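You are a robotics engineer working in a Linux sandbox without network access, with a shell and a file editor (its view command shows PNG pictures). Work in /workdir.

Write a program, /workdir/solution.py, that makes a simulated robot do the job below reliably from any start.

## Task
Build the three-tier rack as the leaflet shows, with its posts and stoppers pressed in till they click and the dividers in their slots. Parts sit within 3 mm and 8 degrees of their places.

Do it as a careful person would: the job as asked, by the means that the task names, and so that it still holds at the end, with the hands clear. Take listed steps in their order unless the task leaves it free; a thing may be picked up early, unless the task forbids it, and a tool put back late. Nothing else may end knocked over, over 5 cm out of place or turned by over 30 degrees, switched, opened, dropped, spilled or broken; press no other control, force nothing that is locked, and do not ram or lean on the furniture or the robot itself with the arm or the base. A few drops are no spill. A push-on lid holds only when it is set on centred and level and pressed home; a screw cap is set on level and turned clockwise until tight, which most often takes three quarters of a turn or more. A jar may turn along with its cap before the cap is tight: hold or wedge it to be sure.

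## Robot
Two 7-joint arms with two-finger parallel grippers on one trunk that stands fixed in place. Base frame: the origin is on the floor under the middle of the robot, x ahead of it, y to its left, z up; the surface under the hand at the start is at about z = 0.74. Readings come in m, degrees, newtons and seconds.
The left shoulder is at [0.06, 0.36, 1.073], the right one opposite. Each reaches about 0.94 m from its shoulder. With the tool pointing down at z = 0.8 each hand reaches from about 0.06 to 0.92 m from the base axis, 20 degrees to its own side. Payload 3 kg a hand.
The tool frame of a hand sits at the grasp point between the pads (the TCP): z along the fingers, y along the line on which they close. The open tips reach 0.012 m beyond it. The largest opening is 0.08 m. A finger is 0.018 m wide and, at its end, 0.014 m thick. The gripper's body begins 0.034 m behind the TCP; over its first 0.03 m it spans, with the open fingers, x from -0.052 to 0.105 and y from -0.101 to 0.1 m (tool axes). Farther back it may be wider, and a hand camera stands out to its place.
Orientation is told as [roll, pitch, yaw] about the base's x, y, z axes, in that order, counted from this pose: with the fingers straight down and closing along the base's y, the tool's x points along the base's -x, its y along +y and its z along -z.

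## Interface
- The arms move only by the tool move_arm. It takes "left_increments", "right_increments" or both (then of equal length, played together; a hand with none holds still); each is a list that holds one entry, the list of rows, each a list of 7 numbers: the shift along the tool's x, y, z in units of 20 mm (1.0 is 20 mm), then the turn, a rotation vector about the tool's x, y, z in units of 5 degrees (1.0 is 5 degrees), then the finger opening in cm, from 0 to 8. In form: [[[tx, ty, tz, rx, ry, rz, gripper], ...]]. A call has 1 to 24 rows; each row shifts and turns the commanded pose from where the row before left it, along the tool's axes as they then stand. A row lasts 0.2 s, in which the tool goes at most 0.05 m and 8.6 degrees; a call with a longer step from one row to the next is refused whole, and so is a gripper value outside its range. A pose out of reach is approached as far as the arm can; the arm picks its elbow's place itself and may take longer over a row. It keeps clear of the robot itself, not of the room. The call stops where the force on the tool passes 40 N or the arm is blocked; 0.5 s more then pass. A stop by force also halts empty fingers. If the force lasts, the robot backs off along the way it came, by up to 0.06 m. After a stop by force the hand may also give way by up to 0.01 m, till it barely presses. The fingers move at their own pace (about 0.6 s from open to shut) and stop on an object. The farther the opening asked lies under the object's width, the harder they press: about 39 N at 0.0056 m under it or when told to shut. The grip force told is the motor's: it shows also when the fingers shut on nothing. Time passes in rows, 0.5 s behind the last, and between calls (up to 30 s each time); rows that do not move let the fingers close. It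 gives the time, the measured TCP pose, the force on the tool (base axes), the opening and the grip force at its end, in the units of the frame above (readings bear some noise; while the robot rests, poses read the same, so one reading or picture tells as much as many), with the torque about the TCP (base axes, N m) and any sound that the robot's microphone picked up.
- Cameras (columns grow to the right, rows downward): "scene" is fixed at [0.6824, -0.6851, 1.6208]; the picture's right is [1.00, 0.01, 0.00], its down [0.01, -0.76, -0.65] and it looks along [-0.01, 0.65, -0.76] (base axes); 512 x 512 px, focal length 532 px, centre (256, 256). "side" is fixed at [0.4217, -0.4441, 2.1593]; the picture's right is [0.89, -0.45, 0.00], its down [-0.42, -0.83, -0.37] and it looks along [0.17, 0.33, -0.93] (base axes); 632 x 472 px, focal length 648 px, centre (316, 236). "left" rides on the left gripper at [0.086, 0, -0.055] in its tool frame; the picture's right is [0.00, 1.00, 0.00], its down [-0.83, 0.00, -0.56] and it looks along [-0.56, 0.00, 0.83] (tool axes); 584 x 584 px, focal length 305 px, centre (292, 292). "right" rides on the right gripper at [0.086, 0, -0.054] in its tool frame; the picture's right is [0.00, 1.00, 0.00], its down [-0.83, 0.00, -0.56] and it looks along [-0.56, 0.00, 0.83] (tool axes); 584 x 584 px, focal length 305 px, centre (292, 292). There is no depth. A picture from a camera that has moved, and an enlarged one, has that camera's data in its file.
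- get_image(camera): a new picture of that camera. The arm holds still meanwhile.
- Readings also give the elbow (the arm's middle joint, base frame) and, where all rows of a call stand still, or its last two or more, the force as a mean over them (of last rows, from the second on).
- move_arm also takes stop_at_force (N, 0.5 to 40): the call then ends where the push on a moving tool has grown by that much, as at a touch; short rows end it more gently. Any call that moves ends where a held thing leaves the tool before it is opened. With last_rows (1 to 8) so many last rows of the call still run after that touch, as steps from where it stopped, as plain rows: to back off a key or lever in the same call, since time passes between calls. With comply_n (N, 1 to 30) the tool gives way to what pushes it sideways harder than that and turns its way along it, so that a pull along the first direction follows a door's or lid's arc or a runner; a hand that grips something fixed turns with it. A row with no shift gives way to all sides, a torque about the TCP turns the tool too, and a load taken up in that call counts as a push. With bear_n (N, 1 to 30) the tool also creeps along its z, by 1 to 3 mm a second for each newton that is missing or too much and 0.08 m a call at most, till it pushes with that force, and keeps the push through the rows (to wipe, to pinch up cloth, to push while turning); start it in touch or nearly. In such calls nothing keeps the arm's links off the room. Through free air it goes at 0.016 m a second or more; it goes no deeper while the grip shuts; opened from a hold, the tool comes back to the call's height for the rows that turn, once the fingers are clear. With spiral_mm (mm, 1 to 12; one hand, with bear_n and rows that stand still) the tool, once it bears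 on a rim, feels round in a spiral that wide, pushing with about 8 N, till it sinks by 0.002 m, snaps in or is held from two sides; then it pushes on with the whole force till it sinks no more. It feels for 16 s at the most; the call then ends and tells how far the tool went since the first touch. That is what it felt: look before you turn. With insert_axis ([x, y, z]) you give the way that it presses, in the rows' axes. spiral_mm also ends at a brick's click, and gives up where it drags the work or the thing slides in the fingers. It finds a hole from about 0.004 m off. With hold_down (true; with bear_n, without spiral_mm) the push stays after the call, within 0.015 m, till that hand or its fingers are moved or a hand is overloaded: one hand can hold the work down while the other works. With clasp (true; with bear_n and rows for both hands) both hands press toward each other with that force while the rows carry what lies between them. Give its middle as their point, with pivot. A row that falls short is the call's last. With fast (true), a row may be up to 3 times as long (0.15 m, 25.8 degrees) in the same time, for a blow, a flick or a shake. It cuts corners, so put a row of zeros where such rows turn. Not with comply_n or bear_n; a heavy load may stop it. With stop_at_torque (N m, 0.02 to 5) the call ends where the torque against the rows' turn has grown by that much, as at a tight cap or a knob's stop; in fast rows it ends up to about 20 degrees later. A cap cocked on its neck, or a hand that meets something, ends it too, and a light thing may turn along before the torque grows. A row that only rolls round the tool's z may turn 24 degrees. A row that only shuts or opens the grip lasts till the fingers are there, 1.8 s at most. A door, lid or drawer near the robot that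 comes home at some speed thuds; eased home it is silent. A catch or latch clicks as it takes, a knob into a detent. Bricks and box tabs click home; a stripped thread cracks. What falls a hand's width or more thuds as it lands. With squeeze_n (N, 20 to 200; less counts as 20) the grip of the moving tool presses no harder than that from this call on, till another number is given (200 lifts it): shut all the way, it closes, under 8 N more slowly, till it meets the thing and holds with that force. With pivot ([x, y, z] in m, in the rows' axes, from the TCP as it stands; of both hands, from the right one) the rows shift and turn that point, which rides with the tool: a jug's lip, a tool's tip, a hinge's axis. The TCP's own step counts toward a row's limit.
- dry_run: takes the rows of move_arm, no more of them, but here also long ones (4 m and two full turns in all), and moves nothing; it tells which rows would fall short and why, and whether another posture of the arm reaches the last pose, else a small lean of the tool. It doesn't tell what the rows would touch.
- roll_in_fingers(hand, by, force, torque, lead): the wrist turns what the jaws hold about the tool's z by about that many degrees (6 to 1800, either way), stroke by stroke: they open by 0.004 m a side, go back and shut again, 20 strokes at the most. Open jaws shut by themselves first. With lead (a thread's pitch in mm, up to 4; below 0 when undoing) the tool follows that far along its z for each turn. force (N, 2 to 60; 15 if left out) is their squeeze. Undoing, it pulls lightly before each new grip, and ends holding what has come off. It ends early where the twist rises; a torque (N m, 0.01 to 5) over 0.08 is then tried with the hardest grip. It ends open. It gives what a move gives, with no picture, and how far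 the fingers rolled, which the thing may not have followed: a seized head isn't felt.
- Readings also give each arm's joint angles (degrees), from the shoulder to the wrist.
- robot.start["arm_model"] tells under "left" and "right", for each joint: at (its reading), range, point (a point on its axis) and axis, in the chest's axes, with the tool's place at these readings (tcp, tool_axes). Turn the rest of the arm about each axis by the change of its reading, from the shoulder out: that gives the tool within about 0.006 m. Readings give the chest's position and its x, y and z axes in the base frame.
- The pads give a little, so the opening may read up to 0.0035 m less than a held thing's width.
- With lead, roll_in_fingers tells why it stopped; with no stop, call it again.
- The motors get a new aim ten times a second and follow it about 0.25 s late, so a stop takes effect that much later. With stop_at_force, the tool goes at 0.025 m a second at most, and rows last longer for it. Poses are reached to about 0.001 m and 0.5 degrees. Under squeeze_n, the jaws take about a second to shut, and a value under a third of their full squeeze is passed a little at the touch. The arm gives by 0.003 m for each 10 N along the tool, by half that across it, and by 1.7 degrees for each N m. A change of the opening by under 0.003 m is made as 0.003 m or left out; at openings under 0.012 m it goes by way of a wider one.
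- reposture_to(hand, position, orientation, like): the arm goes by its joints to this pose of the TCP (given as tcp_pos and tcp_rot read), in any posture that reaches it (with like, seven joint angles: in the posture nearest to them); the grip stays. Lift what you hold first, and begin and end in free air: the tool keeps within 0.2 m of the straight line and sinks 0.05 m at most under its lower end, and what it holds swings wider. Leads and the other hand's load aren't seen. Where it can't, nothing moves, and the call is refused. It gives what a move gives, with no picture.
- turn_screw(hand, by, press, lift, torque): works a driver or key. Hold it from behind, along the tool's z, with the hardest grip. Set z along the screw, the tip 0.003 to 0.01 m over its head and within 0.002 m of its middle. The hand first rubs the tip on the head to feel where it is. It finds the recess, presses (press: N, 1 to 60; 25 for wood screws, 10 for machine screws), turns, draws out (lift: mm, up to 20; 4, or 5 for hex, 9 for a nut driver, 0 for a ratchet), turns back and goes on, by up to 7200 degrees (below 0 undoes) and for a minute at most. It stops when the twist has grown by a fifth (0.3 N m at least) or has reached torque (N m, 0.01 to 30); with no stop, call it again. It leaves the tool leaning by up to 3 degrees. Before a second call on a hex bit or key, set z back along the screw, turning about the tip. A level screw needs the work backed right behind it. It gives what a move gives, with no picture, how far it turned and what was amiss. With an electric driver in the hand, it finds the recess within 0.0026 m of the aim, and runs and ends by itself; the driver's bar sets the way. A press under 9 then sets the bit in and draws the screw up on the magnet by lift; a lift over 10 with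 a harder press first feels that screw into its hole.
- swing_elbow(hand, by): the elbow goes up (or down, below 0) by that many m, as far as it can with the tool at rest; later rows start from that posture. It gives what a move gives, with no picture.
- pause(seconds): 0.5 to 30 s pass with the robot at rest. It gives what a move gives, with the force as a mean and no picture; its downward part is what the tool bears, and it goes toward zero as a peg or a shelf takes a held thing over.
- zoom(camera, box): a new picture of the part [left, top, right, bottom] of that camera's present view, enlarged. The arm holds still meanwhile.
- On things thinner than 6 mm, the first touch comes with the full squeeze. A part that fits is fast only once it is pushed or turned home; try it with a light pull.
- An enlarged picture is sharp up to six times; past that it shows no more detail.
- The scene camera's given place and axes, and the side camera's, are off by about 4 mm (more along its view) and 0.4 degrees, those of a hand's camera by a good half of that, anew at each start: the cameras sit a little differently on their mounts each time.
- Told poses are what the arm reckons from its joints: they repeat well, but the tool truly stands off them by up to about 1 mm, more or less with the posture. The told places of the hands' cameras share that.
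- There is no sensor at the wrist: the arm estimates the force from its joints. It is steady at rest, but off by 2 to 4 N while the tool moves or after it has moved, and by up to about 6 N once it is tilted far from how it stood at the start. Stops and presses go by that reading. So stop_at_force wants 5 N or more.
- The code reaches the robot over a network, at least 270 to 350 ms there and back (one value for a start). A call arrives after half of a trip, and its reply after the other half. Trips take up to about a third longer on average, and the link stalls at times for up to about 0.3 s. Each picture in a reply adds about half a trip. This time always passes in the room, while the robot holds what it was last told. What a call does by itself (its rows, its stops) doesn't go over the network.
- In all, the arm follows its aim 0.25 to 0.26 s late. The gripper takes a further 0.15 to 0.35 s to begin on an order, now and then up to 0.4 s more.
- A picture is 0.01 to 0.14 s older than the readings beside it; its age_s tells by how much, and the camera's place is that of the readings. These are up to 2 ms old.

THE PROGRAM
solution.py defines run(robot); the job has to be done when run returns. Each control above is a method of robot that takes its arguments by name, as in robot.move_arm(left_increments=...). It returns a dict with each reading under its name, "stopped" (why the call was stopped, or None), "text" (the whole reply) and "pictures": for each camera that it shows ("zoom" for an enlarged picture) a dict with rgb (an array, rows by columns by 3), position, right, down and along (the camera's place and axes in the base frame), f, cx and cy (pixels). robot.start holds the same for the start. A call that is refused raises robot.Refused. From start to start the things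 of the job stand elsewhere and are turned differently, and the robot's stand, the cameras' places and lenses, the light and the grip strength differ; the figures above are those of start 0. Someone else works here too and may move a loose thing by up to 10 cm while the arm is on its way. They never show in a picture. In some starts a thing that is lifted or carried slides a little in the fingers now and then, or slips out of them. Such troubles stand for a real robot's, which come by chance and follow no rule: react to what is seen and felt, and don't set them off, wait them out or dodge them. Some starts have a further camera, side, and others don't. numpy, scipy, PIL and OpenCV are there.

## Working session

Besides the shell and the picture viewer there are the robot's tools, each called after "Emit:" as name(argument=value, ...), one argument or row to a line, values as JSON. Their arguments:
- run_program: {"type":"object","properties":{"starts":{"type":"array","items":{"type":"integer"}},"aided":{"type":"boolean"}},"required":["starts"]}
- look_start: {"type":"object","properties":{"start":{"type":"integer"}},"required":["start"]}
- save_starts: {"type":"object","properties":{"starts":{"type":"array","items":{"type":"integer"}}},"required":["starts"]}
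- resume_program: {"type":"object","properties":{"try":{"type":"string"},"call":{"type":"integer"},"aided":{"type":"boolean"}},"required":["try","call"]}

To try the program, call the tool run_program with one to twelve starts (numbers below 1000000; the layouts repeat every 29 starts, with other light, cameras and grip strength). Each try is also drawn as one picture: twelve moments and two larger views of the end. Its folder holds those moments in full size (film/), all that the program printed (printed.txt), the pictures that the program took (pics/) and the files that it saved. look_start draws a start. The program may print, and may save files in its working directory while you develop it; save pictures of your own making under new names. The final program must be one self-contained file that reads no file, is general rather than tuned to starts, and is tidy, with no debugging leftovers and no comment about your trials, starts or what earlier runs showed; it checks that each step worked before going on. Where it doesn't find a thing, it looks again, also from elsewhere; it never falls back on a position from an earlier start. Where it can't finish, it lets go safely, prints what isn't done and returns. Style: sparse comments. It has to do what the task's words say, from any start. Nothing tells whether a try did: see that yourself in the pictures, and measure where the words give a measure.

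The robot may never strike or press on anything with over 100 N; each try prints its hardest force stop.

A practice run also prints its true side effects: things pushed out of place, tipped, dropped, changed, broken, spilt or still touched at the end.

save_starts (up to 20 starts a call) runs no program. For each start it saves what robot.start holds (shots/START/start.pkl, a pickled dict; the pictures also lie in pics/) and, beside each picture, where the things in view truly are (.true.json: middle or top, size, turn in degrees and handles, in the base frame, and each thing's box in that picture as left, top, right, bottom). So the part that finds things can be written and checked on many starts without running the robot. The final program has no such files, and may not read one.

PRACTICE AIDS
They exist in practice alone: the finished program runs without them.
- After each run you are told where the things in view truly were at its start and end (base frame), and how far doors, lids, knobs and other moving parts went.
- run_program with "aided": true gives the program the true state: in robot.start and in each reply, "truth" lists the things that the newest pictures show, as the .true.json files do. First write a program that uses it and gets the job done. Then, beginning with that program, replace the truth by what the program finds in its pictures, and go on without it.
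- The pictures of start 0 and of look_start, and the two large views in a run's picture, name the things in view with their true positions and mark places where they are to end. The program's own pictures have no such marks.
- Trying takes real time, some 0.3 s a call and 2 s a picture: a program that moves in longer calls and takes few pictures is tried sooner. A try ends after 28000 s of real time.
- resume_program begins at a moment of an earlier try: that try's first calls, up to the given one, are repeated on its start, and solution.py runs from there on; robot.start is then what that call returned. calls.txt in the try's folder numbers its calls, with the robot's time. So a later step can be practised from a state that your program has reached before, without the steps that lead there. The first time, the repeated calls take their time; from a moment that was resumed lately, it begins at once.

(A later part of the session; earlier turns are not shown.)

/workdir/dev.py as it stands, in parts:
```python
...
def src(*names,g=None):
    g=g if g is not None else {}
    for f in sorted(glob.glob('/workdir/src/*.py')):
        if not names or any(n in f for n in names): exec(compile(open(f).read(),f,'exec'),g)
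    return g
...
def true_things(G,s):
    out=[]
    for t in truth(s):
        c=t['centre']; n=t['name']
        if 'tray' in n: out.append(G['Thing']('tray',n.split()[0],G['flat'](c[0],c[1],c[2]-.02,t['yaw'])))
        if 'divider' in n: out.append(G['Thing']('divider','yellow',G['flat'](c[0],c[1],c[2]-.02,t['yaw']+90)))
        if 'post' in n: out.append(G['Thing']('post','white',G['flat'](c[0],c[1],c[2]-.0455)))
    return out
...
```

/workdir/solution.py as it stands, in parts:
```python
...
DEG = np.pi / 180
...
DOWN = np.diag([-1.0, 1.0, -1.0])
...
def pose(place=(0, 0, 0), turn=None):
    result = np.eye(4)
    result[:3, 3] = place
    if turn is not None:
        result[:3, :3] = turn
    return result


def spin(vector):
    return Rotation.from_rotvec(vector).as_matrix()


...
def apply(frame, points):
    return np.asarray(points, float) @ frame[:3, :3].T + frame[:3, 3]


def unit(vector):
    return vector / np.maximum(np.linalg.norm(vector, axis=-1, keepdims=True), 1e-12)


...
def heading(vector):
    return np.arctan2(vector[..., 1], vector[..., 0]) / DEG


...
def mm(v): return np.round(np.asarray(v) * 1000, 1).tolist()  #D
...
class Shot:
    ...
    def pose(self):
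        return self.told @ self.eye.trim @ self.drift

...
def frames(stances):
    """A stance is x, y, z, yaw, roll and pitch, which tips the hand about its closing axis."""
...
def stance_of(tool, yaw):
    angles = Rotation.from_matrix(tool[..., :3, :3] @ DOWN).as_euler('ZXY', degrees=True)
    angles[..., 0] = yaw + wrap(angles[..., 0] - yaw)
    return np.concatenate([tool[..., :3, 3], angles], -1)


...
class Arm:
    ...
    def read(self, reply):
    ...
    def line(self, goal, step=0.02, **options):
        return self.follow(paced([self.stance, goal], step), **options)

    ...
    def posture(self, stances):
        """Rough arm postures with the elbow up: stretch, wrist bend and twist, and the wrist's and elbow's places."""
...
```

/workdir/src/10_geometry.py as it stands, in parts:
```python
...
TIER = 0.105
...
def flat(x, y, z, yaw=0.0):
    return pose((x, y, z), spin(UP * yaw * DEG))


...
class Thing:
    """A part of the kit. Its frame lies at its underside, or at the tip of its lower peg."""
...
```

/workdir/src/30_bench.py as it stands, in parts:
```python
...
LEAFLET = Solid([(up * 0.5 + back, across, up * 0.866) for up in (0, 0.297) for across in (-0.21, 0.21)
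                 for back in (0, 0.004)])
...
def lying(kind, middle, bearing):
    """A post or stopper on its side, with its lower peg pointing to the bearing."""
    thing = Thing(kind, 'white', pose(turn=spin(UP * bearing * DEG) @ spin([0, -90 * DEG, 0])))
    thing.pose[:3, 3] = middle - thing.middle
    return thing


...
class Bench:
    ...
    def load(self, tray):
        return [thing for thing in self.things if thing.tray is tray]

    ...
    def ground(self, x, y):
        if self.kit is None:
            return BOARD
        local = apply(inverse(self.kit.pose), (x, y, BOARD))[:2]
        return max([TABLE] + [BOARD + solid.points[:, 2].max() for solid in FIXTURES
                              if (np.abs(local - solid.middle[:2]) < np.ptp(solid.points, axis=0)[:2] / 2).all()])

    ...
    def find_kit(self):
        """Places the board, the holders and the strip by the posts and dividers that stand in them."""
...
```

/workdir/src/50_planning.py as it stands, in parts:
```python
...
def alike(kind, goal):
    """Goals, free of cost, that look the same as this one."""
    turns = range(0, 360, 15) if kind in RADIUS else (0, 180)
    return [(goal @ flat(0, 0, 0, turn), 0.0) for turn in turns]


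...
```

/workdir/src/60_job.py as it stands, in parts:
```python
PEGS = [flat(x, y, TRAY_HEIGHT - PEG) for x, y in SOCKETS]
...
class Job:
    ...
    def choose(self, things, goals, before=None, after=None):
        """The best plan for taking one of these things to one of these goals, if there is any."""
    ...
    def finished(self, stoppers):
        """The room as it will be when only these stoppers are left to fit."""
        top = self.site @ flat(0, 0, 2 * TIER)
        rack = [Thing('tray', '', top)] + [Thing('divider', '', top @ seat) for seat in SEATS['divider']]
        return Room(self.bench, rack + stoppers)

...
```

```bash
cd /workdir; python3 - <<'E'
import pickle,numpy as np
s=pickle.load(open('shots/23/start.pkl','rb'))
for side in ('right',):
    m=s['arm_model'][side]
    for k,v in m.items(): print(k,np.round(np.array(v),4).tolist())
print([k for k in s])
E
cat dev.py | head -60; cat t_plan.py
```

```text
at [10.77, 1.14, 4.58, 125.53, -0.12, 53.34, 15.43]
range [[-164.0, 164.0], [-99.0, 99.0], [-164.0, 164.0], [6.0, 174.0], [-164.0, 164.0], [-33.0, 179.0], [-209.0, 119.0]]
point [[0.06, -0.36, 0.0], [0.06, -0.36, 0.0], [0.0662, -0.3588, 0.3159], [0.1457, -0.337, 0.3143], [0.4902, -0.2421, 0.1512], [0.4902, -0.2421, 0.1512], [0.575, -0.2187, 0.0442]]
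axis [[0.0, 0.0, 1.0], [-0.1869, 0.9824, 0.0], [0.0195, 0.0037, 0.9998], [-0.2648, 0.9643, 0.0016], [0.7732, 0.2134, -0.5971], [-0.266, 0.964, -0.0001], [0.0, -0.0001, -1.0]]
import json,glob,pickle,numpy as np,cv2
from PIL import Image
from vis import load,save
def src(*names,g=None):
    g=g if g is not None else {}
    for f in sorted(glob.glob('/workdir/src/*.py')):
        if not names or any(n in f for n in names): exec(compile(open(f).read(),f,'exec'),g)
    return g
def truth(s):
    th={}
    for f in glob.glob(f'/workdir/shots/{s%29}/pics/*.true.json'):
        for t in json.load(open(f))['things']: th[(t['name'],tuple(t['centre']))]=t
    return list(th.values())
def true_things(G,s):
    out=[]
    for t in truth(s):
        c=t['centre']; n=t['name']
        if 'tray' in n: out.append(G['Thing']('tray',n.split()[0],G['flat'](c[0],c[1],c[2]-.02,t['yaw'])))
        if 'divider' in n: out.append(G['Thing']('divider','yellow',G['flat'](c[0],c[1],c[2]-.02,t['yaw']+90)))
        if 'post' in n: out.append(G['Thing']('post','white',G['flat'](c[0],c[1],c[2]-.0455)))
    return out
def mount(G,s,side):
    d=pickle.load(open(f'/workdir/shots/{s%29}/start.pkl','rb'))
    from scipy.spatial.transform import Rotation as Ro
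    T=G['pose'](d[side+'_tcp_pos'],Ro.from_euler('xyz',d[side+'_tcp_rot'],degrees=True).as_matrix()@G['DOWN'])
    return G['inverse'](T)@G['camera_pose'](d['pictures'][side])
def survey_shots(G,s):
    eyes={k:G['Eye']() for k in('left','right')}; shots=[]
    for f in sorted(glob.glob(f'/workdir/runs/007_start{s}/pics/*.png')):
        if '/000_' in f: continue
        side='left' if 'left' in f else 'right'; p=load(f)
        T=G['camera_pose'](p)@G['inverse'](mount(G,s,side))
        sh=G['Shot'](p,eyes[side],[(T,G['fingers'](0.08)+G['PALM'][:1])]); sh.name=f.split('/')[-1]; shots.append(sh)
    return eyes,shots
def overlay(sh,things,scene,span=None,scale=1):
    im=cv2.resize(np.clip(sh.rgb,0,255).astype(np.uint8),None,fx=scale,fy=scale,interpolation=cv2.INTER_CUBIC)
    for t in things:
        P,px,n=sh.outline(t,scene)
        if span: _,_,off,gr=sh.edges(t,scene,span)
        for i,q in enumerate(px):
            c=(0,255,0) if not span or np.isfinite(off[i]) else (255,0,0)
            cv2.circle(im,tuple(int(round((v*scale-.5)*8)) for v in q),6,c,-1,cv2.LINE_AA,3)
    return im
# planning only: teleports things
import sys,time,pickle,os
from dev import *
os.makedirs(f'/tmp/w{os.getpid()}',exist_ok=True); os.chdir(f'/tmp/w{os.getpid()}')
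G=src(); globals().update(G)
class Rb:
    def __init__(s,n): s.start=pickle.load(open(f'/workdir/shots/{n}/start.pkl','rb'))
B=pickle.load(open('/tmp/benches.pkl','rb'))
class J(Job):
    def pick(s,p):
        a=p.arm; a.stance=p.pick; a.tool=frames(p.pick)[0]
        if not p.goals and lean(p.thing.pose)>30:
            be=heading(-p.thing.pose[:3,2]); turn=wrap(p.pick[3]-be,180)
            p.thing.pose=lying('stopper',p.thing.middle,be+turn*(abs(turn)<50)).pose
        a.take(p.thing); return p
    def lay(s,p,goals): s.put(p,goals,None)
    def place(s,p,tier): s.put(p,p.goals,tier)
    def put(s,p,goals,tier):
        stn,goal=s.aim(p,goals); p.arm.held=None
        if p.thing.kind=='stopper' or not tier or p.cost>(3.5 if p.thing.kind=='post' else 2): s.out.append(f"{p.thing.kind[0]}{'' if tier else '*'}{p.arm.side[0].upper()}{p.cost:.1f}({p.pick[5]:.0f},{stn[5]:.0f})")
        else: s.out.append('.')
        p.thing.pose,p.thing.tray=goal,tier
    def survey(s): pass
    def travel(s,*a): pass
    def search(s,*a): pass
    def recover(s): raise GiveUp('trouble')
for n in map(int,sys.argv[1:]) if sys.argv[1:] else range(29):
    j=J(Rb(n)); b=j.bench; j.out=[]; t0=time.time()
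    if n in B:
        th,kit,leaf,b.bare=B[n]; b.things=[Thing(*t) for t in th]; b.find_kit()
    else:
        b.things=true_things(G,n); b.find_kit(); leaf=b.kit.pose@flat(.345,0,-.009)
        loc=(FLOOR-b.kit.pose[:2,3])@b.kit.pose[:2,:2]; b.bare=(loc[...,0]>-.08)&(abs(loc[...,1])<.42)
        for t in truth(n):
            if 'stopper' in t['name'] and t['tilt']>45: b.things.append(lying('stopper',np.array(t['centre']),t['yaw']))
        for h in STOPPER_HOLES[:b.missing('stopper')]: b.things.append(Thing('stopper','white',b.kit.pose@flat(*h,HOLDER-PEG-BOARD)))
    b.leaflet=Thing('tray','white',leaf); b.leaflet.solids=[LEAFLET]
    try: j.build()
    except GiveUp as e: j.out.append('FAIL')
    print(n,f'{time.time()-t0:.0f}s',*j.out,flush=True)Traceback (most recent call last):
    return bound(*args, **kwds)
numpy._core._exceptions._UFuncOutputCastingError: Cannot cast ufunc 'multiply' output from dtype('float64') to dtype('bool') with casting rule 'same_kind'

During handling of the above exception, another exception occurred:

Traceback (most recent call last):
  File "<stdin>", line 5, in <module>
numpy._core._exceptions._UFuncOutputCastingError: Cannot cast ufunc 'multiply' output from dtype('float64') to dtype('bool') with casting rule 'same_kind'
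```

```bash
cd /workdir; cat src/10_* src/15_* src/20_* src/30_* src/40_* > solution.py; cat >> solution.py <<'E'

def fk(model, q):
    T=np.eye(4); pts=[]
    for a,p,ax,at in zip(q,model['point'],model['axis'],model['at']):
        p=np.array(p); pts.append((apply(T,p),T[:3,:3]@np.array(ax)))
        R=spin(unit(np.array(ax))*(a-at)*DEG); T=T@pose(p-R@p,R)
    return T@pose(model['tcp'],np.transpose(model['tool_axes'])),pts
def ik(arm,model,tool,q):
    q=np.array(q,float); tool=pose((0,0,-1.073))@tool
    for _ in range(60):
        T,pts=fk(model,q)
        e=np.r_[tool[:3,3]-T[:3,3],0.3*Rotation.from_matrix(tool[:3,:3]@T[:3,:3].T).as_rotvec()]
        J=np.array([np.r_[np.cross(a,T[:3,3]-p),0.3*a] for p,a in pts]).T; J[:,2]=0
        q+=np.clip(np.linalg.solve(J.T@J+1e-4*np.eye(7),J.T@e)/DEG,-20,20)
    return q,np.linalg.norm(e)
def run(robot):
    L,R=Arm(robot,'left'),Arm(robot,'right'); L.other,R.other=R,L
    model=robot.start['arm_model']['right']
    print(list(model), mm(fk(model,R.joints)[0][:3,3]+(0,0,1.073)-R.tool[:3,3]), np.round(fk(model,R.joints)[0][:3,:3]-R.tool[:3,:3],2).max())
    L.line(L.parked,0.04)
    def show(tag,r,goal):
        R.read(r); m=stance_of(R.tool,goal[3]); R.stance=m
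        print(tag,f"t{r['t']:.1f}",'err',mm(m[:3]-goal[:3]),np.round(m[3:]-goal[3:],1).tolist(),'q',np.rint(R.joints).astype(int).tolist(),'el',r['right_elbow'],'model',np.round(R.posture(goal)[4][0],3).tolist(),[l for l in r['text'].split('\n') if not l.startswith(('left','right','t:','chest'))])
    def go(g):
        g=np.array(g,float); R.line(g,0.04); show('go',robot.pause(seconds=0.5),g); return g
    def canon(g):
        b=heading(g[:3]-R.shoulder)
        return ik(R,model,frames(g)[0],[b,30,0,100,0,40,-(g[3]-b)])
    def rep(g):
        q,e=canon(g); print('  canon',np.rint(q).tolist(),round(e,4))
        try: show('rep',robot.reposture_to(hand='right',position=g[:3].tolist(),orientation=Rotation.from_matrix(frames(g)[0][:3,:3]@DOWN).as_euler('xyz',degrees=True).tolist(),like=q.tolist()),g)
        except robot.Refused as x: print('refused',x)
    def sw(g,by=0.3):
        try: show('swing',robot.swing_elbow(hand='right',by=by),g)
        except robot.Refused as x: print('refused',x)
    g=go([0.74,-0.058,0.96,60,0,-36]); sw(g)
    g=go([0.56,-0.225,0.96,45,0,-36]); sw(g); rep(g)
    g=go([0.5056,-0.0545,1.03,15,0,-36]); sw(g); rep(g)
    g=go([0.75,-0.25,0.9,90,0,-12]); sw(g); sw(g,-0.1); rep(g)
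    g=go([0.62,-0.1,0.9,0,0,-45]); rep(g)
    g=go([0.62,-0.1,0.9,180,0,45]); rep(g)
    g=go(R.parked); rep(g)
    g=np.array([0.75,-0.1,1.0,90,0,0.]); rep(g)
    g=np.array([0.70,-0.1,1.0,90,0,0.]); rep(g)
    g=go([0.6,-0.1,1.0,90,0,0.])
E
```

```text
(no output)
```

Emit:
run_program(
  starts=[0],
)

```text
start 0: the program ran to its end; ended at 79 s after 32 calls; force stops 0; side effects: none; picture: runs/012_start0/film.png
truly, at the start (base frame, m): lavender rack tray middle [0.77, 0.014, 0.769], turned -90.0 degrees; pink rack tray middle [0.874, 0.336, 0.769], turned 172.0 degrees; teal rack tray middle [0.815, -0.251, 0.769], turned -90.0 degrees; yellow divider middle [0.652, -0.177, 0.769], turned -90.0 degrees; yellow divider middle [0.652, -0.229, 0.769], turned -90.0 degrees; yellow divider middle [0.653, -0.281, 0.769], turned -90.0 degrees; yellow divider middle [0.653, -0.333, 0.769], turned -90.0 degrees; white rack post middle [0.613, 0.368, 0.796], turned -180.0 degrees; white rack post middle [0.614, 0.316, 0.796], turned -180.0 degrees; white rack post middle [0.614, 0.264, 0.796], turned -180.0 degrees; white rack post middle [0.614, 0.212, 0.796], turned -180.0 degrees; white rack post middle [0.668, 0.368, 0.796], turned -180.0 degrees; white rack post middle [0.669, 0.316, 0.796], turned -180.0 degrees; white rack post middle [0.669, 0.264, 0.796], turned -180.0 degrees; white rack post middle [0.669, 0.212, 0.796], turned -180.0 degrees; white corner stopper middle [0.581, -0.029, 0.76], turned -13.0 degrees
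truly, at the end (base frame, m): lavender rack tray middle [0.77, 0.014, 0.769], turned -90.0 degrees; pink rack tray middle [0.874, 0.336, 0.769], turned 172.0 degrees; teal rack tray middle [0.815, -0.251, 0.769], turned -90.0 degrees; yellow divider middle [0.652, -0.177, 0.769], turned -90.0 degrees; yellow divider middle [0.652, -0.229, 0.769], turned -90.0 degrees; yellow divider middle [0.653, -0.281, 0.769], turned -90.0 degrees; yellow divider middle [0.653, -0.333, 0.769], turned -90.0 degrees; white rack post middle [0.613, 0.368, 0.796], turned -180.0 degrees; white rack post middle [0.614, 0.316, 0.796], turned -180.0 degrees; white rack post middle [0.614, 0.264, 0.796], turned -180.0 degrees; white rack post middle [0.614, 0.212, 0.796], turned -180.0 degrees; white rack post middle [0.668, 0.368, 0.796], turned -180.0 degrees; white rack post middle [0.669, 0.316, 0.796], turned -180.0 degrees; white rack post middle [0.669, 0.264, 0.796], turned -180.0 degrees; white rack post middle [0.669, 0.212, 0.796], turned -180.0 degrees; white corner stopper middle [0.581, -0.029, 0.76], turned -13.0 degrees
.3] [0.1, 0.1, -0.1] q [-20, -12, 54, 147, -20, 7, 40] el [0.066, -0.291, 1.3919] model [0.096, -0.336, 1.397] []
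  canon [31.0, -7.0, 0.0, 143.0, -49.0, 13.0, 62.0] 0.0
rep t22.3 err [0.3, -0.4, 0.1] [-0.0, -0.2, -0.0] q [28, -7, 3, 144, -48, 12, 61] el [0.0981, -0.3351, 1.3959] model [0.096, -0.336, 1.397] []
go t27.4 err [-0.9, 0.8, -1.3] [0.1, 0.0, -0.1] q [17, 37, -12, 92, 24, 53, -98] el [0.3099, -0.3032, 1.2761] model [0.313, -0.331, 1.278] []
swing t28.5 err [-0.9, 0.8, -1.3] [0.1, 0.0, -0.1] q [17, 37, -12, 92, 24, 53, -98] el [0.3099, -0.3032, 1.2761] model [0.313, -0.331, 1.278] []
swing t30.8 err [-0.8, 1.2, -1.2] [0.1, 0.0, -0.1] q [55, 66, -72, 87, 75, 80, -118] el [0.2961, -0.16, 1.178] model [0.313, -0.331, 1.278] []
  canon [7.0, 37.0, 0.0, 92.0, 15.0, 51.0, -93.0] 0.0
rep t34.0 err [0.1, -0.3, 0.0] [-0.3, 0.0, 0.2] q [7, 36, 0, 92, 15, 51, -92] el [0.3132, -0.3301, 1.2779] model [0.313, -0.331, 1.278] []
go t40.3 err [-0.8, -0.9, 0.6] [0.2, 0.2, -0.2] q [32, 31, 9, 122, 70, -33, -40] el [0.251, -0.226, 1.302] model [0.233, -0.289, 1.341] []
  canon [23.0, 21.0, 0.0, 122.0, -108.0, 17.0, 126.0] 0.0
rep t46.4 err [0.4, 0.4, -0.5] [-0.1, 0.1, 0.1] q [-12, 25, 37, 124, -111, 28, 119] el [0.2611, -0.3511, 1.3299] model [0.233, -0.289, 1.341] []
go t57.0 err [-0.6, 0.1, 0.3] [0.1, -0.1, 0.1] q [-32, 36, 59, 125, -115, 40, -67] el [0.2839, -0.414, 1.304] model [0.233, -0.289, 1.341] []
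  canon [23.0, 21.0, 0.0, 122.0, -109.0, 17.0, -54.0] 0.0
rep t59.7 err [-0.4, 0.2, 0.1] [0.2, 0.1, -0.1] q [22, 21, 1, 122, -108, 17, -55] el [0.2359, -0.2879, 1.339] model [0.233, -0.289, 1.341] []
go t68.3 err [-1.6, 0.5, -0.9] [-0.2, 0.0, -0.2] q [-6, -34, -17, 146, -10, 67, -36] el [-0.0529, -0.372, 1.3791] model [-0.028, -0.318, 1.385] []
  canon [-25.0, -32.0, 0.0, 146.0, -0.0, 66.0, -45.0] 0.0
rep t70.0 err [-0.2, -0.3, -0.4] [-0.2, 0.0, -0.1] q [-26, -32, 0, 146, 0, 66, -45] el [-0.0282, -0.3179, 1.3851] model [-0.028, -0.318, 1.385] []
  canon [21.0, 39.0, 0.0, 73.0, -0.0, 69.0, -69.0] 0.0
rep t73.9 err [-0.2, -1.0, 0.5] [0.0, -0.2, 0.1] q [20, 38, 1, 73, -1, 68, -69] el [0.304, -0.2701, 1.2702] model [0.305, -0.268, 1.269] []
  canon [22.0, 29.0, 0.0, 89.0, -0.0, 63.0, -68.0] 0.0
rep t76.2 err [0.5, 0.0, -0.4] [-0.0, 0.1, 0.1] q [21, 29, 2, 88, -1, 63, -67] el [0.27, -0.278, 1.3101] model [0.268, -0.276, 1.311] []
go t79.1 err [-0.3, 0.5, -0.4] [-0.0, 0.1, 0.1] q [22, 13, 4, 113, -1, 55, -64] el [0.1981, -0.2978, 1.3632] model [0.196, -0.295, 1.363] []
```

```bash
cd /workdir; head -14 runs/012_start0/printed.txt | cut -c1-260; grep -i -m3 -E 'reposture|swing' runs/012_start0/calls.txt | cut -c1-300
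```

```text
['at', 'range', 'point', 'axis', 'slides', 'tcp', 'tool_axes'] [-0.1, 0.7, 0.2] 0.0
go t7.0 err [-0.2, -0.3, 0.4] [-0.2, 0.2, 0.1] q [0, 34, 26, 101, 24, 22, -62] el [0.2978, -0.325, 1.294] model [0.277, -0.272, 1.301] []
swing t8.5 err [-0.2, 0.1, 0.8] [-0.0, 0.2, -0.0] q [14, 32, 10, 100, 41, 26, -72] el [0.284, -0.2879, 1.3] model [0.277, -0.272, 1.301] []
go t12.1 err [-0.2, -0.5, -0.9] [-0.0, -0.2, -0.0] q [2, -1, 16, 144, 76, 16, -97] el [0.1351, -0.334, 1.39] model [0.132, -0.339, 1.391] []
swing t13.2 err [-0.2, -0.5, -0.9] [-0.0, -0.2, -0.0] q [2, -1, 16, 144, 76, 16, -97] el [0.1351, -0.334, 1.39] model [0.132, -0.339, 1.391] []
  canon [18.0, -1.0, 0.0, 143.0, 75.0, 16.0, -97.0] 0.0
rep t14.7 err [-0.4, 0.4, 0.1] [-0.0, -0.2, -0.0] q [2, -1, 16, 144, 75, 16, -97] el [0.1351, -0.334, 1.39] model [0.132, -0.339, 1.391] []
go t18.0 err [0.5, -0.9, 0.2] [0.1, 0.2, -0.1] q [-35, -20, 74, 146, 23, 7, 7] el [0.0331, -0.2449, 1.3771] model [0.096, -0.336, 1.397] []
swing t19.8 err [0.4, -0.8, 0.3] [0.1, 0.1, -0.1] q [-20, -12, 54, 147, -20, 7, 40] el [0.066, -0.291, 1.3919] model [0.096, -0.336, 1.397] []
  canon [31.0, -7.0, 0.0, 143.0, -49.0, 13.0, 62.0] 0.0
rep t22.3 err [0.3, -0.4, 0.1] [-0.0, -0.2, -0.0] q [28, -7, 3, 144, -48, 12, 61] el [0.0981, -0.3351, 1.3959] model [0.096, -0.336, 1.397] []
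go t27.4 err [-0.9, 0.8, -1.3] [0.1, 0.0, -0.1] q [17, 37, -12, 92, 24, 53, -98] el [0.3099, -0.3032, 1.2761] model [0.313, -0.331, 1.278] []
swing t28.5 err [-0.9, 0.8, -1.3] [0.1, 0.0, -0.1] q [17, 37, -12, 92, 24, 53, -98] el [0.3099, -0.3032, 1.2761] model [0.313, -0.331, 1.278] []
swing t30.8 err [-0.8, 1.2, -1.2] [0.1, 0.0, -0.1] q [55, 66, -72, 87, 75, 80, -118] el [0.2961, -0.16, 1.178] model [0.313, -0.331, 1.278] []
4 8.5 s swing_elbow
7 13.2 s swing_elbow
8 14.7 s reposture_to
```

```bash
cd /workdir/runs/011_start3; grep -n -B16 -A3 'confirm white stopper 0.00' log.txt | sed -E 's/err .* F /F /' | cut -c1-170; ls; 
```

```text
522-      t838 l (0.5715 0.0719 0.8191 -38.7 0.0 -0.1) F [0.9, -1.2, 0.3] w 0.0798 q [-91, -58, 116, 114, 67, 57, -49]   
523-   confirm white stopper 0.89 moved [5.1, -0.4, 1.6] lean 104 turn 4.1
524-   picture v057_pick_stopper
525-   grip (0.5764 0.0715 0.7778 -34.4 0.0 0.0) 0.033 cost 0.77
526-      t840 l (0.5764 0.0715 0.8148 -34.3 0.0 0.0) F [0.1, -0.7, 0.1] w 0.0328 q [-91, -59, 116, 113, 67, 57, -44]   
527-      t842 l (0.5763 0.0716 0.8056 -34.3 0.0 0.0) F [-0.8, -0.8, 1.1] w 0.0328 q [-92, -60, 117, 112, 68, 57, -45]   
528-      t844 l (0.5766 0.0720 0.7775 -34.3 0.1 -0.0) F [-0.8, -0.6, 1.9] w 0.0328 q [-94, -62, 120, 111, 70, 55, -46] {'stop_at_force': 10}  
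529-      t845 l (0.5766 0.0720 0.7776 -34.6 0.1 0.0) F [-0.3, -0.7, 1.0] w 0.0205 q [-94, -62, 120, 111, 70, 55, -46]   
530-      t847 l (0.5763 0.0715 0.8074 -34.6 0.1 0.0) F [0.0, 0.4, 0.3] w 0.0205 q [-92, -60, 117, 112, 68, 57, -45]   
531-   aim (0.5753 -0.0365 0.7789 -0.2 0.1 0.0)
532-      t849 l (0.5744 -0.0367 0.7986 -0.3 0.0 0.1) F [0.8, 0.5, 0.5] w 0.0205 q [-91, -67, 117, 98, 69, 62, 2]   
533-      t850 l (0.5755 -0.0367 0.7912 -0.3 -0.1 0.0) F [-0.1, -0.7, 0.7] w 0.0205 q [-91, -68, 118, 98, 69, 61, 1]   
534-      t853 l (0.5753 -0.0367 0.7799 -0.3 0.0 0.1) F [-0.7, 0.2, 0.6] w 0.0205 q [-92, -69, 119, 98, 70, 61, 1] {'stop_at_force': 7} stopped in row 5 (left hand): the 
535-      t854 l (0.5753 -0.0368 0.7799 -0.3 0.0 0.1) F [-0.8, 0.0, 0.3] w 0.0325 q [-92, -69, 119, 98, 70, 61, 1]   
536-      t856 l (0.5751 -0.0367 0.8097 -0.3 0.0 0.0) F [0.3, -0.3, -0.4] w 0.0325 q [-90, -66, 116, 99, 68, 63, 2]   
537-      t858 l (0.5751 -0.0366 0.8387 0.2 0.4 -0.2) F [1.1, -0.9, 0.3] w 0.0801 q [-89, -64, 114, 99, 66, 64, 3]   
538:   confirm white stopper 0.00 moved [0.0, 0.0, 0.0] lean 90 turn 0.0
539-   picture v058_laid_stopper
540-search 0.5753836660505255 -0.036543349823068186 {'tray': 0, 'post': 0, 'divider': 0, 'stopper': 1}
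541-      t864 l (0.3995 0.5202 1.1003 -20.1 0.2 -0.2) F [0.3, 0.1, 0.6] w 0.0801 q [-88, -54, 50, 143, 39, 81, -80]   
calls.txt
film
film.png
log.txt
pics
printed.txt
s002_insp.pkl
s005_insp.pkl
s008_insp.pkl
s011_insp.pkl
s014_insp.pkl
s017_insp.pkl
s020_insp.pkl
s023_insp.pkl
s026_insp.pkl
s029_insp.pkl
s032_insp.pkl
s035_insp.pkl
s038_insp.pkl
s041_insp.pkl
s046_insp.pkl
s052_insp.pkl
s053_insp.pkl
s062_insp.pkl
s063_insp.pkl
solution.py
v001_pick_divider.jpg
v002_insp_divider.jpg
v003_done_divider.jpg
v004_pick_divider.jpg
v005_insp_divider.jpg
v006_done_divider.jpg
v007_pick_post.jpg
v008_insp_post.jpg
v009_done_post.jpg
v010_pick_post.jpg
v011_insp_post.jpg
v012_done_post.jpg
v013_pick_post.jpg
v014_insp_post.jpg
v015_done_post.jpg
v016_pick_post.jpg
v017_insp_post.jpg
v018_done_post.jpg
v019_pick_tray.jpg
v020_insp_tray.jpg
v021_done_tray.jpg
v022_pick_post.jpg
v023_insp_post.jpg
v024_done_post.jpg
v025_pick_post.jpg
v026_insp_post.jpg
v027_done_post.jpg
v028_pick_post.jpg
v029_insp_post.jpg
v030_done_post.jpg
v031_pick_post.jpg
v032_insp_post.jpg
v033_done_post.jpg
v034_pick_tray.jpg
v035_insp_tray.jpg
v036_done_tray.jpg
v037_pick_divider.jpg
v038_insp_divider.jpg
v039_done_divider.jpg
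v040_pick_divider.jpg
v041_insp_divider.jpg
v042_done_divider.jpg
v043_pick_stopper.jpg
v044_laid_stopper.jpg
v045_pick_stopper.jpg
v046_insp_stopper.jpg
v047_done_stopper.jpg
v048_pick_stopper.jpg
v049_pick_stopper.jpg
v050_laid_stopper.jpg
v051_pick_stopper.jpg
v052_insp_stopper.jpg
v053_insp_stopper.jpg
v054_done_stopper.jpg
v055_pick_stopper.jpg
v056_laid_stopper.jpg
v057_pick_stopper.jpg
v058_laid_stopper.jpg
v059_pick_stopper.jpg
v060_laid_stopper.jpg
v061_pick_stopper.jpg
v062_insp_stopper.jpg
v063_insp_stopper.jpg
v064_done_stopper.jpg
```

```bash
cd /workdir; cat > t_map.py <<'E'
import sys,time,pickle,os
from dev import *
os.chdir('/tmp')
G=src(); globals().update(G)
class Rb:
    def __init__(s,n): s.start=pickle.load(open(f'/workdir/shots/{n}/start.pkl','rb'))
n=int(sys.argv[1]); j=Job(Rb(n)); b=j.bench
b.things=true_things(G,n); b.find_kit(); b.leaflet=Thing('tray','white',b.kit.pose@flat(.345,0,-.009)); b.leaflet.solids=[LEAFLET]
j.site=b.kit.pose@flat(float(sys.argv[2]),0,0,90); later=j.finished([])
print('kit',b.kit.pose[:2,3])
for seat in PEGS:
    g=j.site@flat(0,0,2*TIER)@seat; print('seat',g[:2,3].round(3))
    for x,y in [(0,0),(0,.14),(.028,.28),(.037,-.27),(.15,.3),(.16,-.3),(-.06,0)]:
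        p=apply(b.kit.pose,(x,y,0)); p[2]=b.ground(*p[:2])+.011; row=[]; t0=time.time()
        for be in range(-150,181,30):
            pl=j.choose([lying('stopper',p,be)],alike('stopper',g),later,later)
            row.append(f'{pl.arm.side[0]}{pl.cost:.1f}' if pl else '  - ')
        print(f'{x:5} {y:5}',*row,f'{time.time()-t0:.1f}s')
E
python3 t_map.py 3 0.18; python3 t_map.py 2 0.12 | head -17
```

```text
kit [ 0.5741 -0.127 ]
seat [ 0.823 -0.227]
    0     0 r2.0 r3.5 r2.6 r1.9 r2.0 r2.9 r3.0 r2.8 r3.0 r3.3 r3.1 r2.9 1.4s
    0  0.14   -    -  r1.8 r2.0   -    -    -  r3.7 r4.0 r2.8   -    -  0.6s
0.028  0.28 r3.0 r2.9 r2.8 r2.4 r2.1 r2.2 r2.4 r2.5 r2.4 r2.4 r2.8 r3.2 1.8s
0.037 -0.27 r1.8 r1.8 r1.8 r1.9 r2.9 r2.9 r2.8 r2.5 r2.4 r2.2 r2.1 r2.0 1.0s
 0.15   0.3   -    -    -    -    -  r3.4 r3.5   -    -    -    -    -  1.0s
 0.16  -0.3 r2.0 r1.8 r1.8 r2.0 r2.3 r2.4 r2.4 r2.8 r2.6 r2.3 r2.3 r2.1 0.8s
-0.06     0   -    -    -    -  r2.0 r3.2 r3.6   -    -    -    -  r2.2 0.7s
seat [ 0.685 -0.227]
    0     0 r1.8 r3.0 r2.1 r1.3 r1.4 l2.3 l2.2 l2.2 r2.6 r2.3 r2.6 r2.5 0.8s
    0  0.14   -    -  r1.4 r1.5   -    -    -  l2.3 r3.1 r2.0   -    -  0.2s
0.028  0.28 l1.9 l1.9 l2.1 l2.3 r1.6 r1.6 r2.2 r2.1 r1.9 r1.9 l1.8 l1.8 1.0s
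0.037 -0.27 r1.1 r1.4 r1.2 r1.3 r2.4 r2.4 r2.5 r1.9 r1.7 r1.5 r1.4 r1.2 0.5s
 0.15   0.3 l2.1 l2.4 l2.4 l2.4 l2.3 l2.4 l2.3 l2.2 l2.1 l2.4 l2.4 l2.2 0.5s
 0.16  -0.3 r1.7 r1.4 r1.5 r1.6 r2.1 r2.2 r2.2 r2.4 r2.3 r1.9 r2.1 r1.9 0.4s
-0.06     0   -    -    -    -  r1.5 l2.3 l2.2   -    -    -    -  r1.6 0.3s
seat [ 0.824 -0.029]
    0     0 l2.5 l4.4 r3.4 l2.6 l2.5 l2.3 l2.1 l2.0 l2.9 l2.9 l3.0 l3.2 0.7s
    0  0.14   -    -  l2.5 l2.9   -    -    -  l3.0 l3.7 r3.3   -    -  0.2s
0.028  0.28 l2.1 l2.3 l2.4 l2.8 r2.8 r2.8 l2.2 l2.0 l1.9 l1.8 l1.9 l2.0 1.1s
0.037 -0.27 r2.3 r2.5 r2.6 r2.7 r4.7 r4.9 r4.2 r2.5 r2.5 r2.3 r2.2 r2.3 0.7s
 0.15   0.3 l2.4 l2.6 l2.7 l3.4 l2.5 l2.5 l2.2 l2.0 l1.9 l2.0 l2.2 l2.4 0.6s
 0.16  -0.3 r2.7 r2.5 r2.6 r2.7 r3.4 r4.0 r3.8 r2.9 r2.8 r2.4 r3.5 r3.0 0.6s
-0.06     0   -    -    -    -  r2.8 l2.3 l2.1   -    -    -    -  l2.3 0.4s
seat [ 0.686 -0.029]
    0     0 l2.2 l3.0 l2.4 r1.8 r1.9 l1.4 l1.3 l1.6 r2.2 r2.1 l2.4 l2.6 0.9s
    0  0.14   -    -  l1.9 r2.1   -    -    -  l1.7 r3.0 r1.7   -    -  0.3s
0.028  0.28 l1.5 l1.8 l1.8 l2.2 r2.0 r1.8 l1.3 l1.2 l1.3 r1.4 l1.3 l1.4 1.1s
0.037 -0.27 r1.5 r2.0 r1.7 r1.8 r2.6 r2.5 r2.3 r1.6 r1.6 r1.5 r1.4 r1.4 0.6s
 0.15   0.3 l2.0 l2.3 l2.3 l2.4 l2.2 l2.2 l1.6 l1.4 l1.5 l1.8 l1.9 l2.0 0.6s
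 0.16  -0.3 r2.3 r1.9 r2.0 r2.2 r2.2 r2.1 r1.9 r2.3 r2.2 r2.2 r1.9 r2.1 0.5s
-0.06     0   -    -    -    -  r2.0 l1.4 l1.5   -    -    -    -  l1.8 0.2s
kit [0.64 0.  ]
seat [ 0.829 -0.099]
    0     0   -    -    -    -  r3.0 r2.3   -    -    -    -    -    -  0.3s
    0  0.14   -    -  l4.1 r4.1   -    -    -    -  r4.7   -    -    -  0.2s
0.028  0.28 l3.8 l3.9 l4.1 l4.3 l8.1 l6.9 r3.8 l4.1 l4.1 l3.9 l3.8 l3.7 0.8s
0.037 -0.27 r1.8 r1.9 r1.9 r1.9 r2.1 r2.6 r2.6 r2.5 r2.4 r2.3 r2.1 r2.0 0.7s
 0.15   0.3   -  l5.1 l4.4 l4.3   -  l5.5 l4.4 l4.2 l4.2   -    -    -  0.6s
 0.16  -0.3 r3.0 r2.6 r2.1 r1.9 r2.2 r2.2 r2.3 r2.9 r2.8 r3.0 r3.3 r3.2 0.5s
-0.06     0   -    -    -    -  r2.0 r2.2 r3.0   -    -    -    -  r2.9 0.5s
seat [ 0.691 -0.099]
    0     0   -    -    -    -  r2.9 r1.6   -    -    -    -    -    -  0.1s
    0  0.14   -    -  l1.8 l1.9   -    -    -    -  r3.7   -    -    -  0.1s
0.028  0.28 l1.5 l1.6 l1.7 l1.7 l2.2 l2.5 l2.0 l1.9 l2.0 l1.9 l1.7 l1.7 0.5s
0.037 -0.27 r1.5 r1.4 r1.5 r1.3 r1.4 r2.5 r2.4 r1.9 r1.8 r1.6 r1.6 r1.6 0.5s
 0.15   0.3 l2.3 l2.3 l2.3 l2.2 l2.0 l2.1 l2.2 l1.9 l2.2   -    -  l2.5 0.3s
 0.16  -0.3 r2.5 r2.4 r1.8 r1.5 r1.7 r2.1 r2.1 r2.5 r2.5 r2.5 r2.5 r2.6 0.3s
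-0.06     0   -    -    -    -  r1.5 r1.5 l2.0   -    -    -    -  r2.5 0.2s
```

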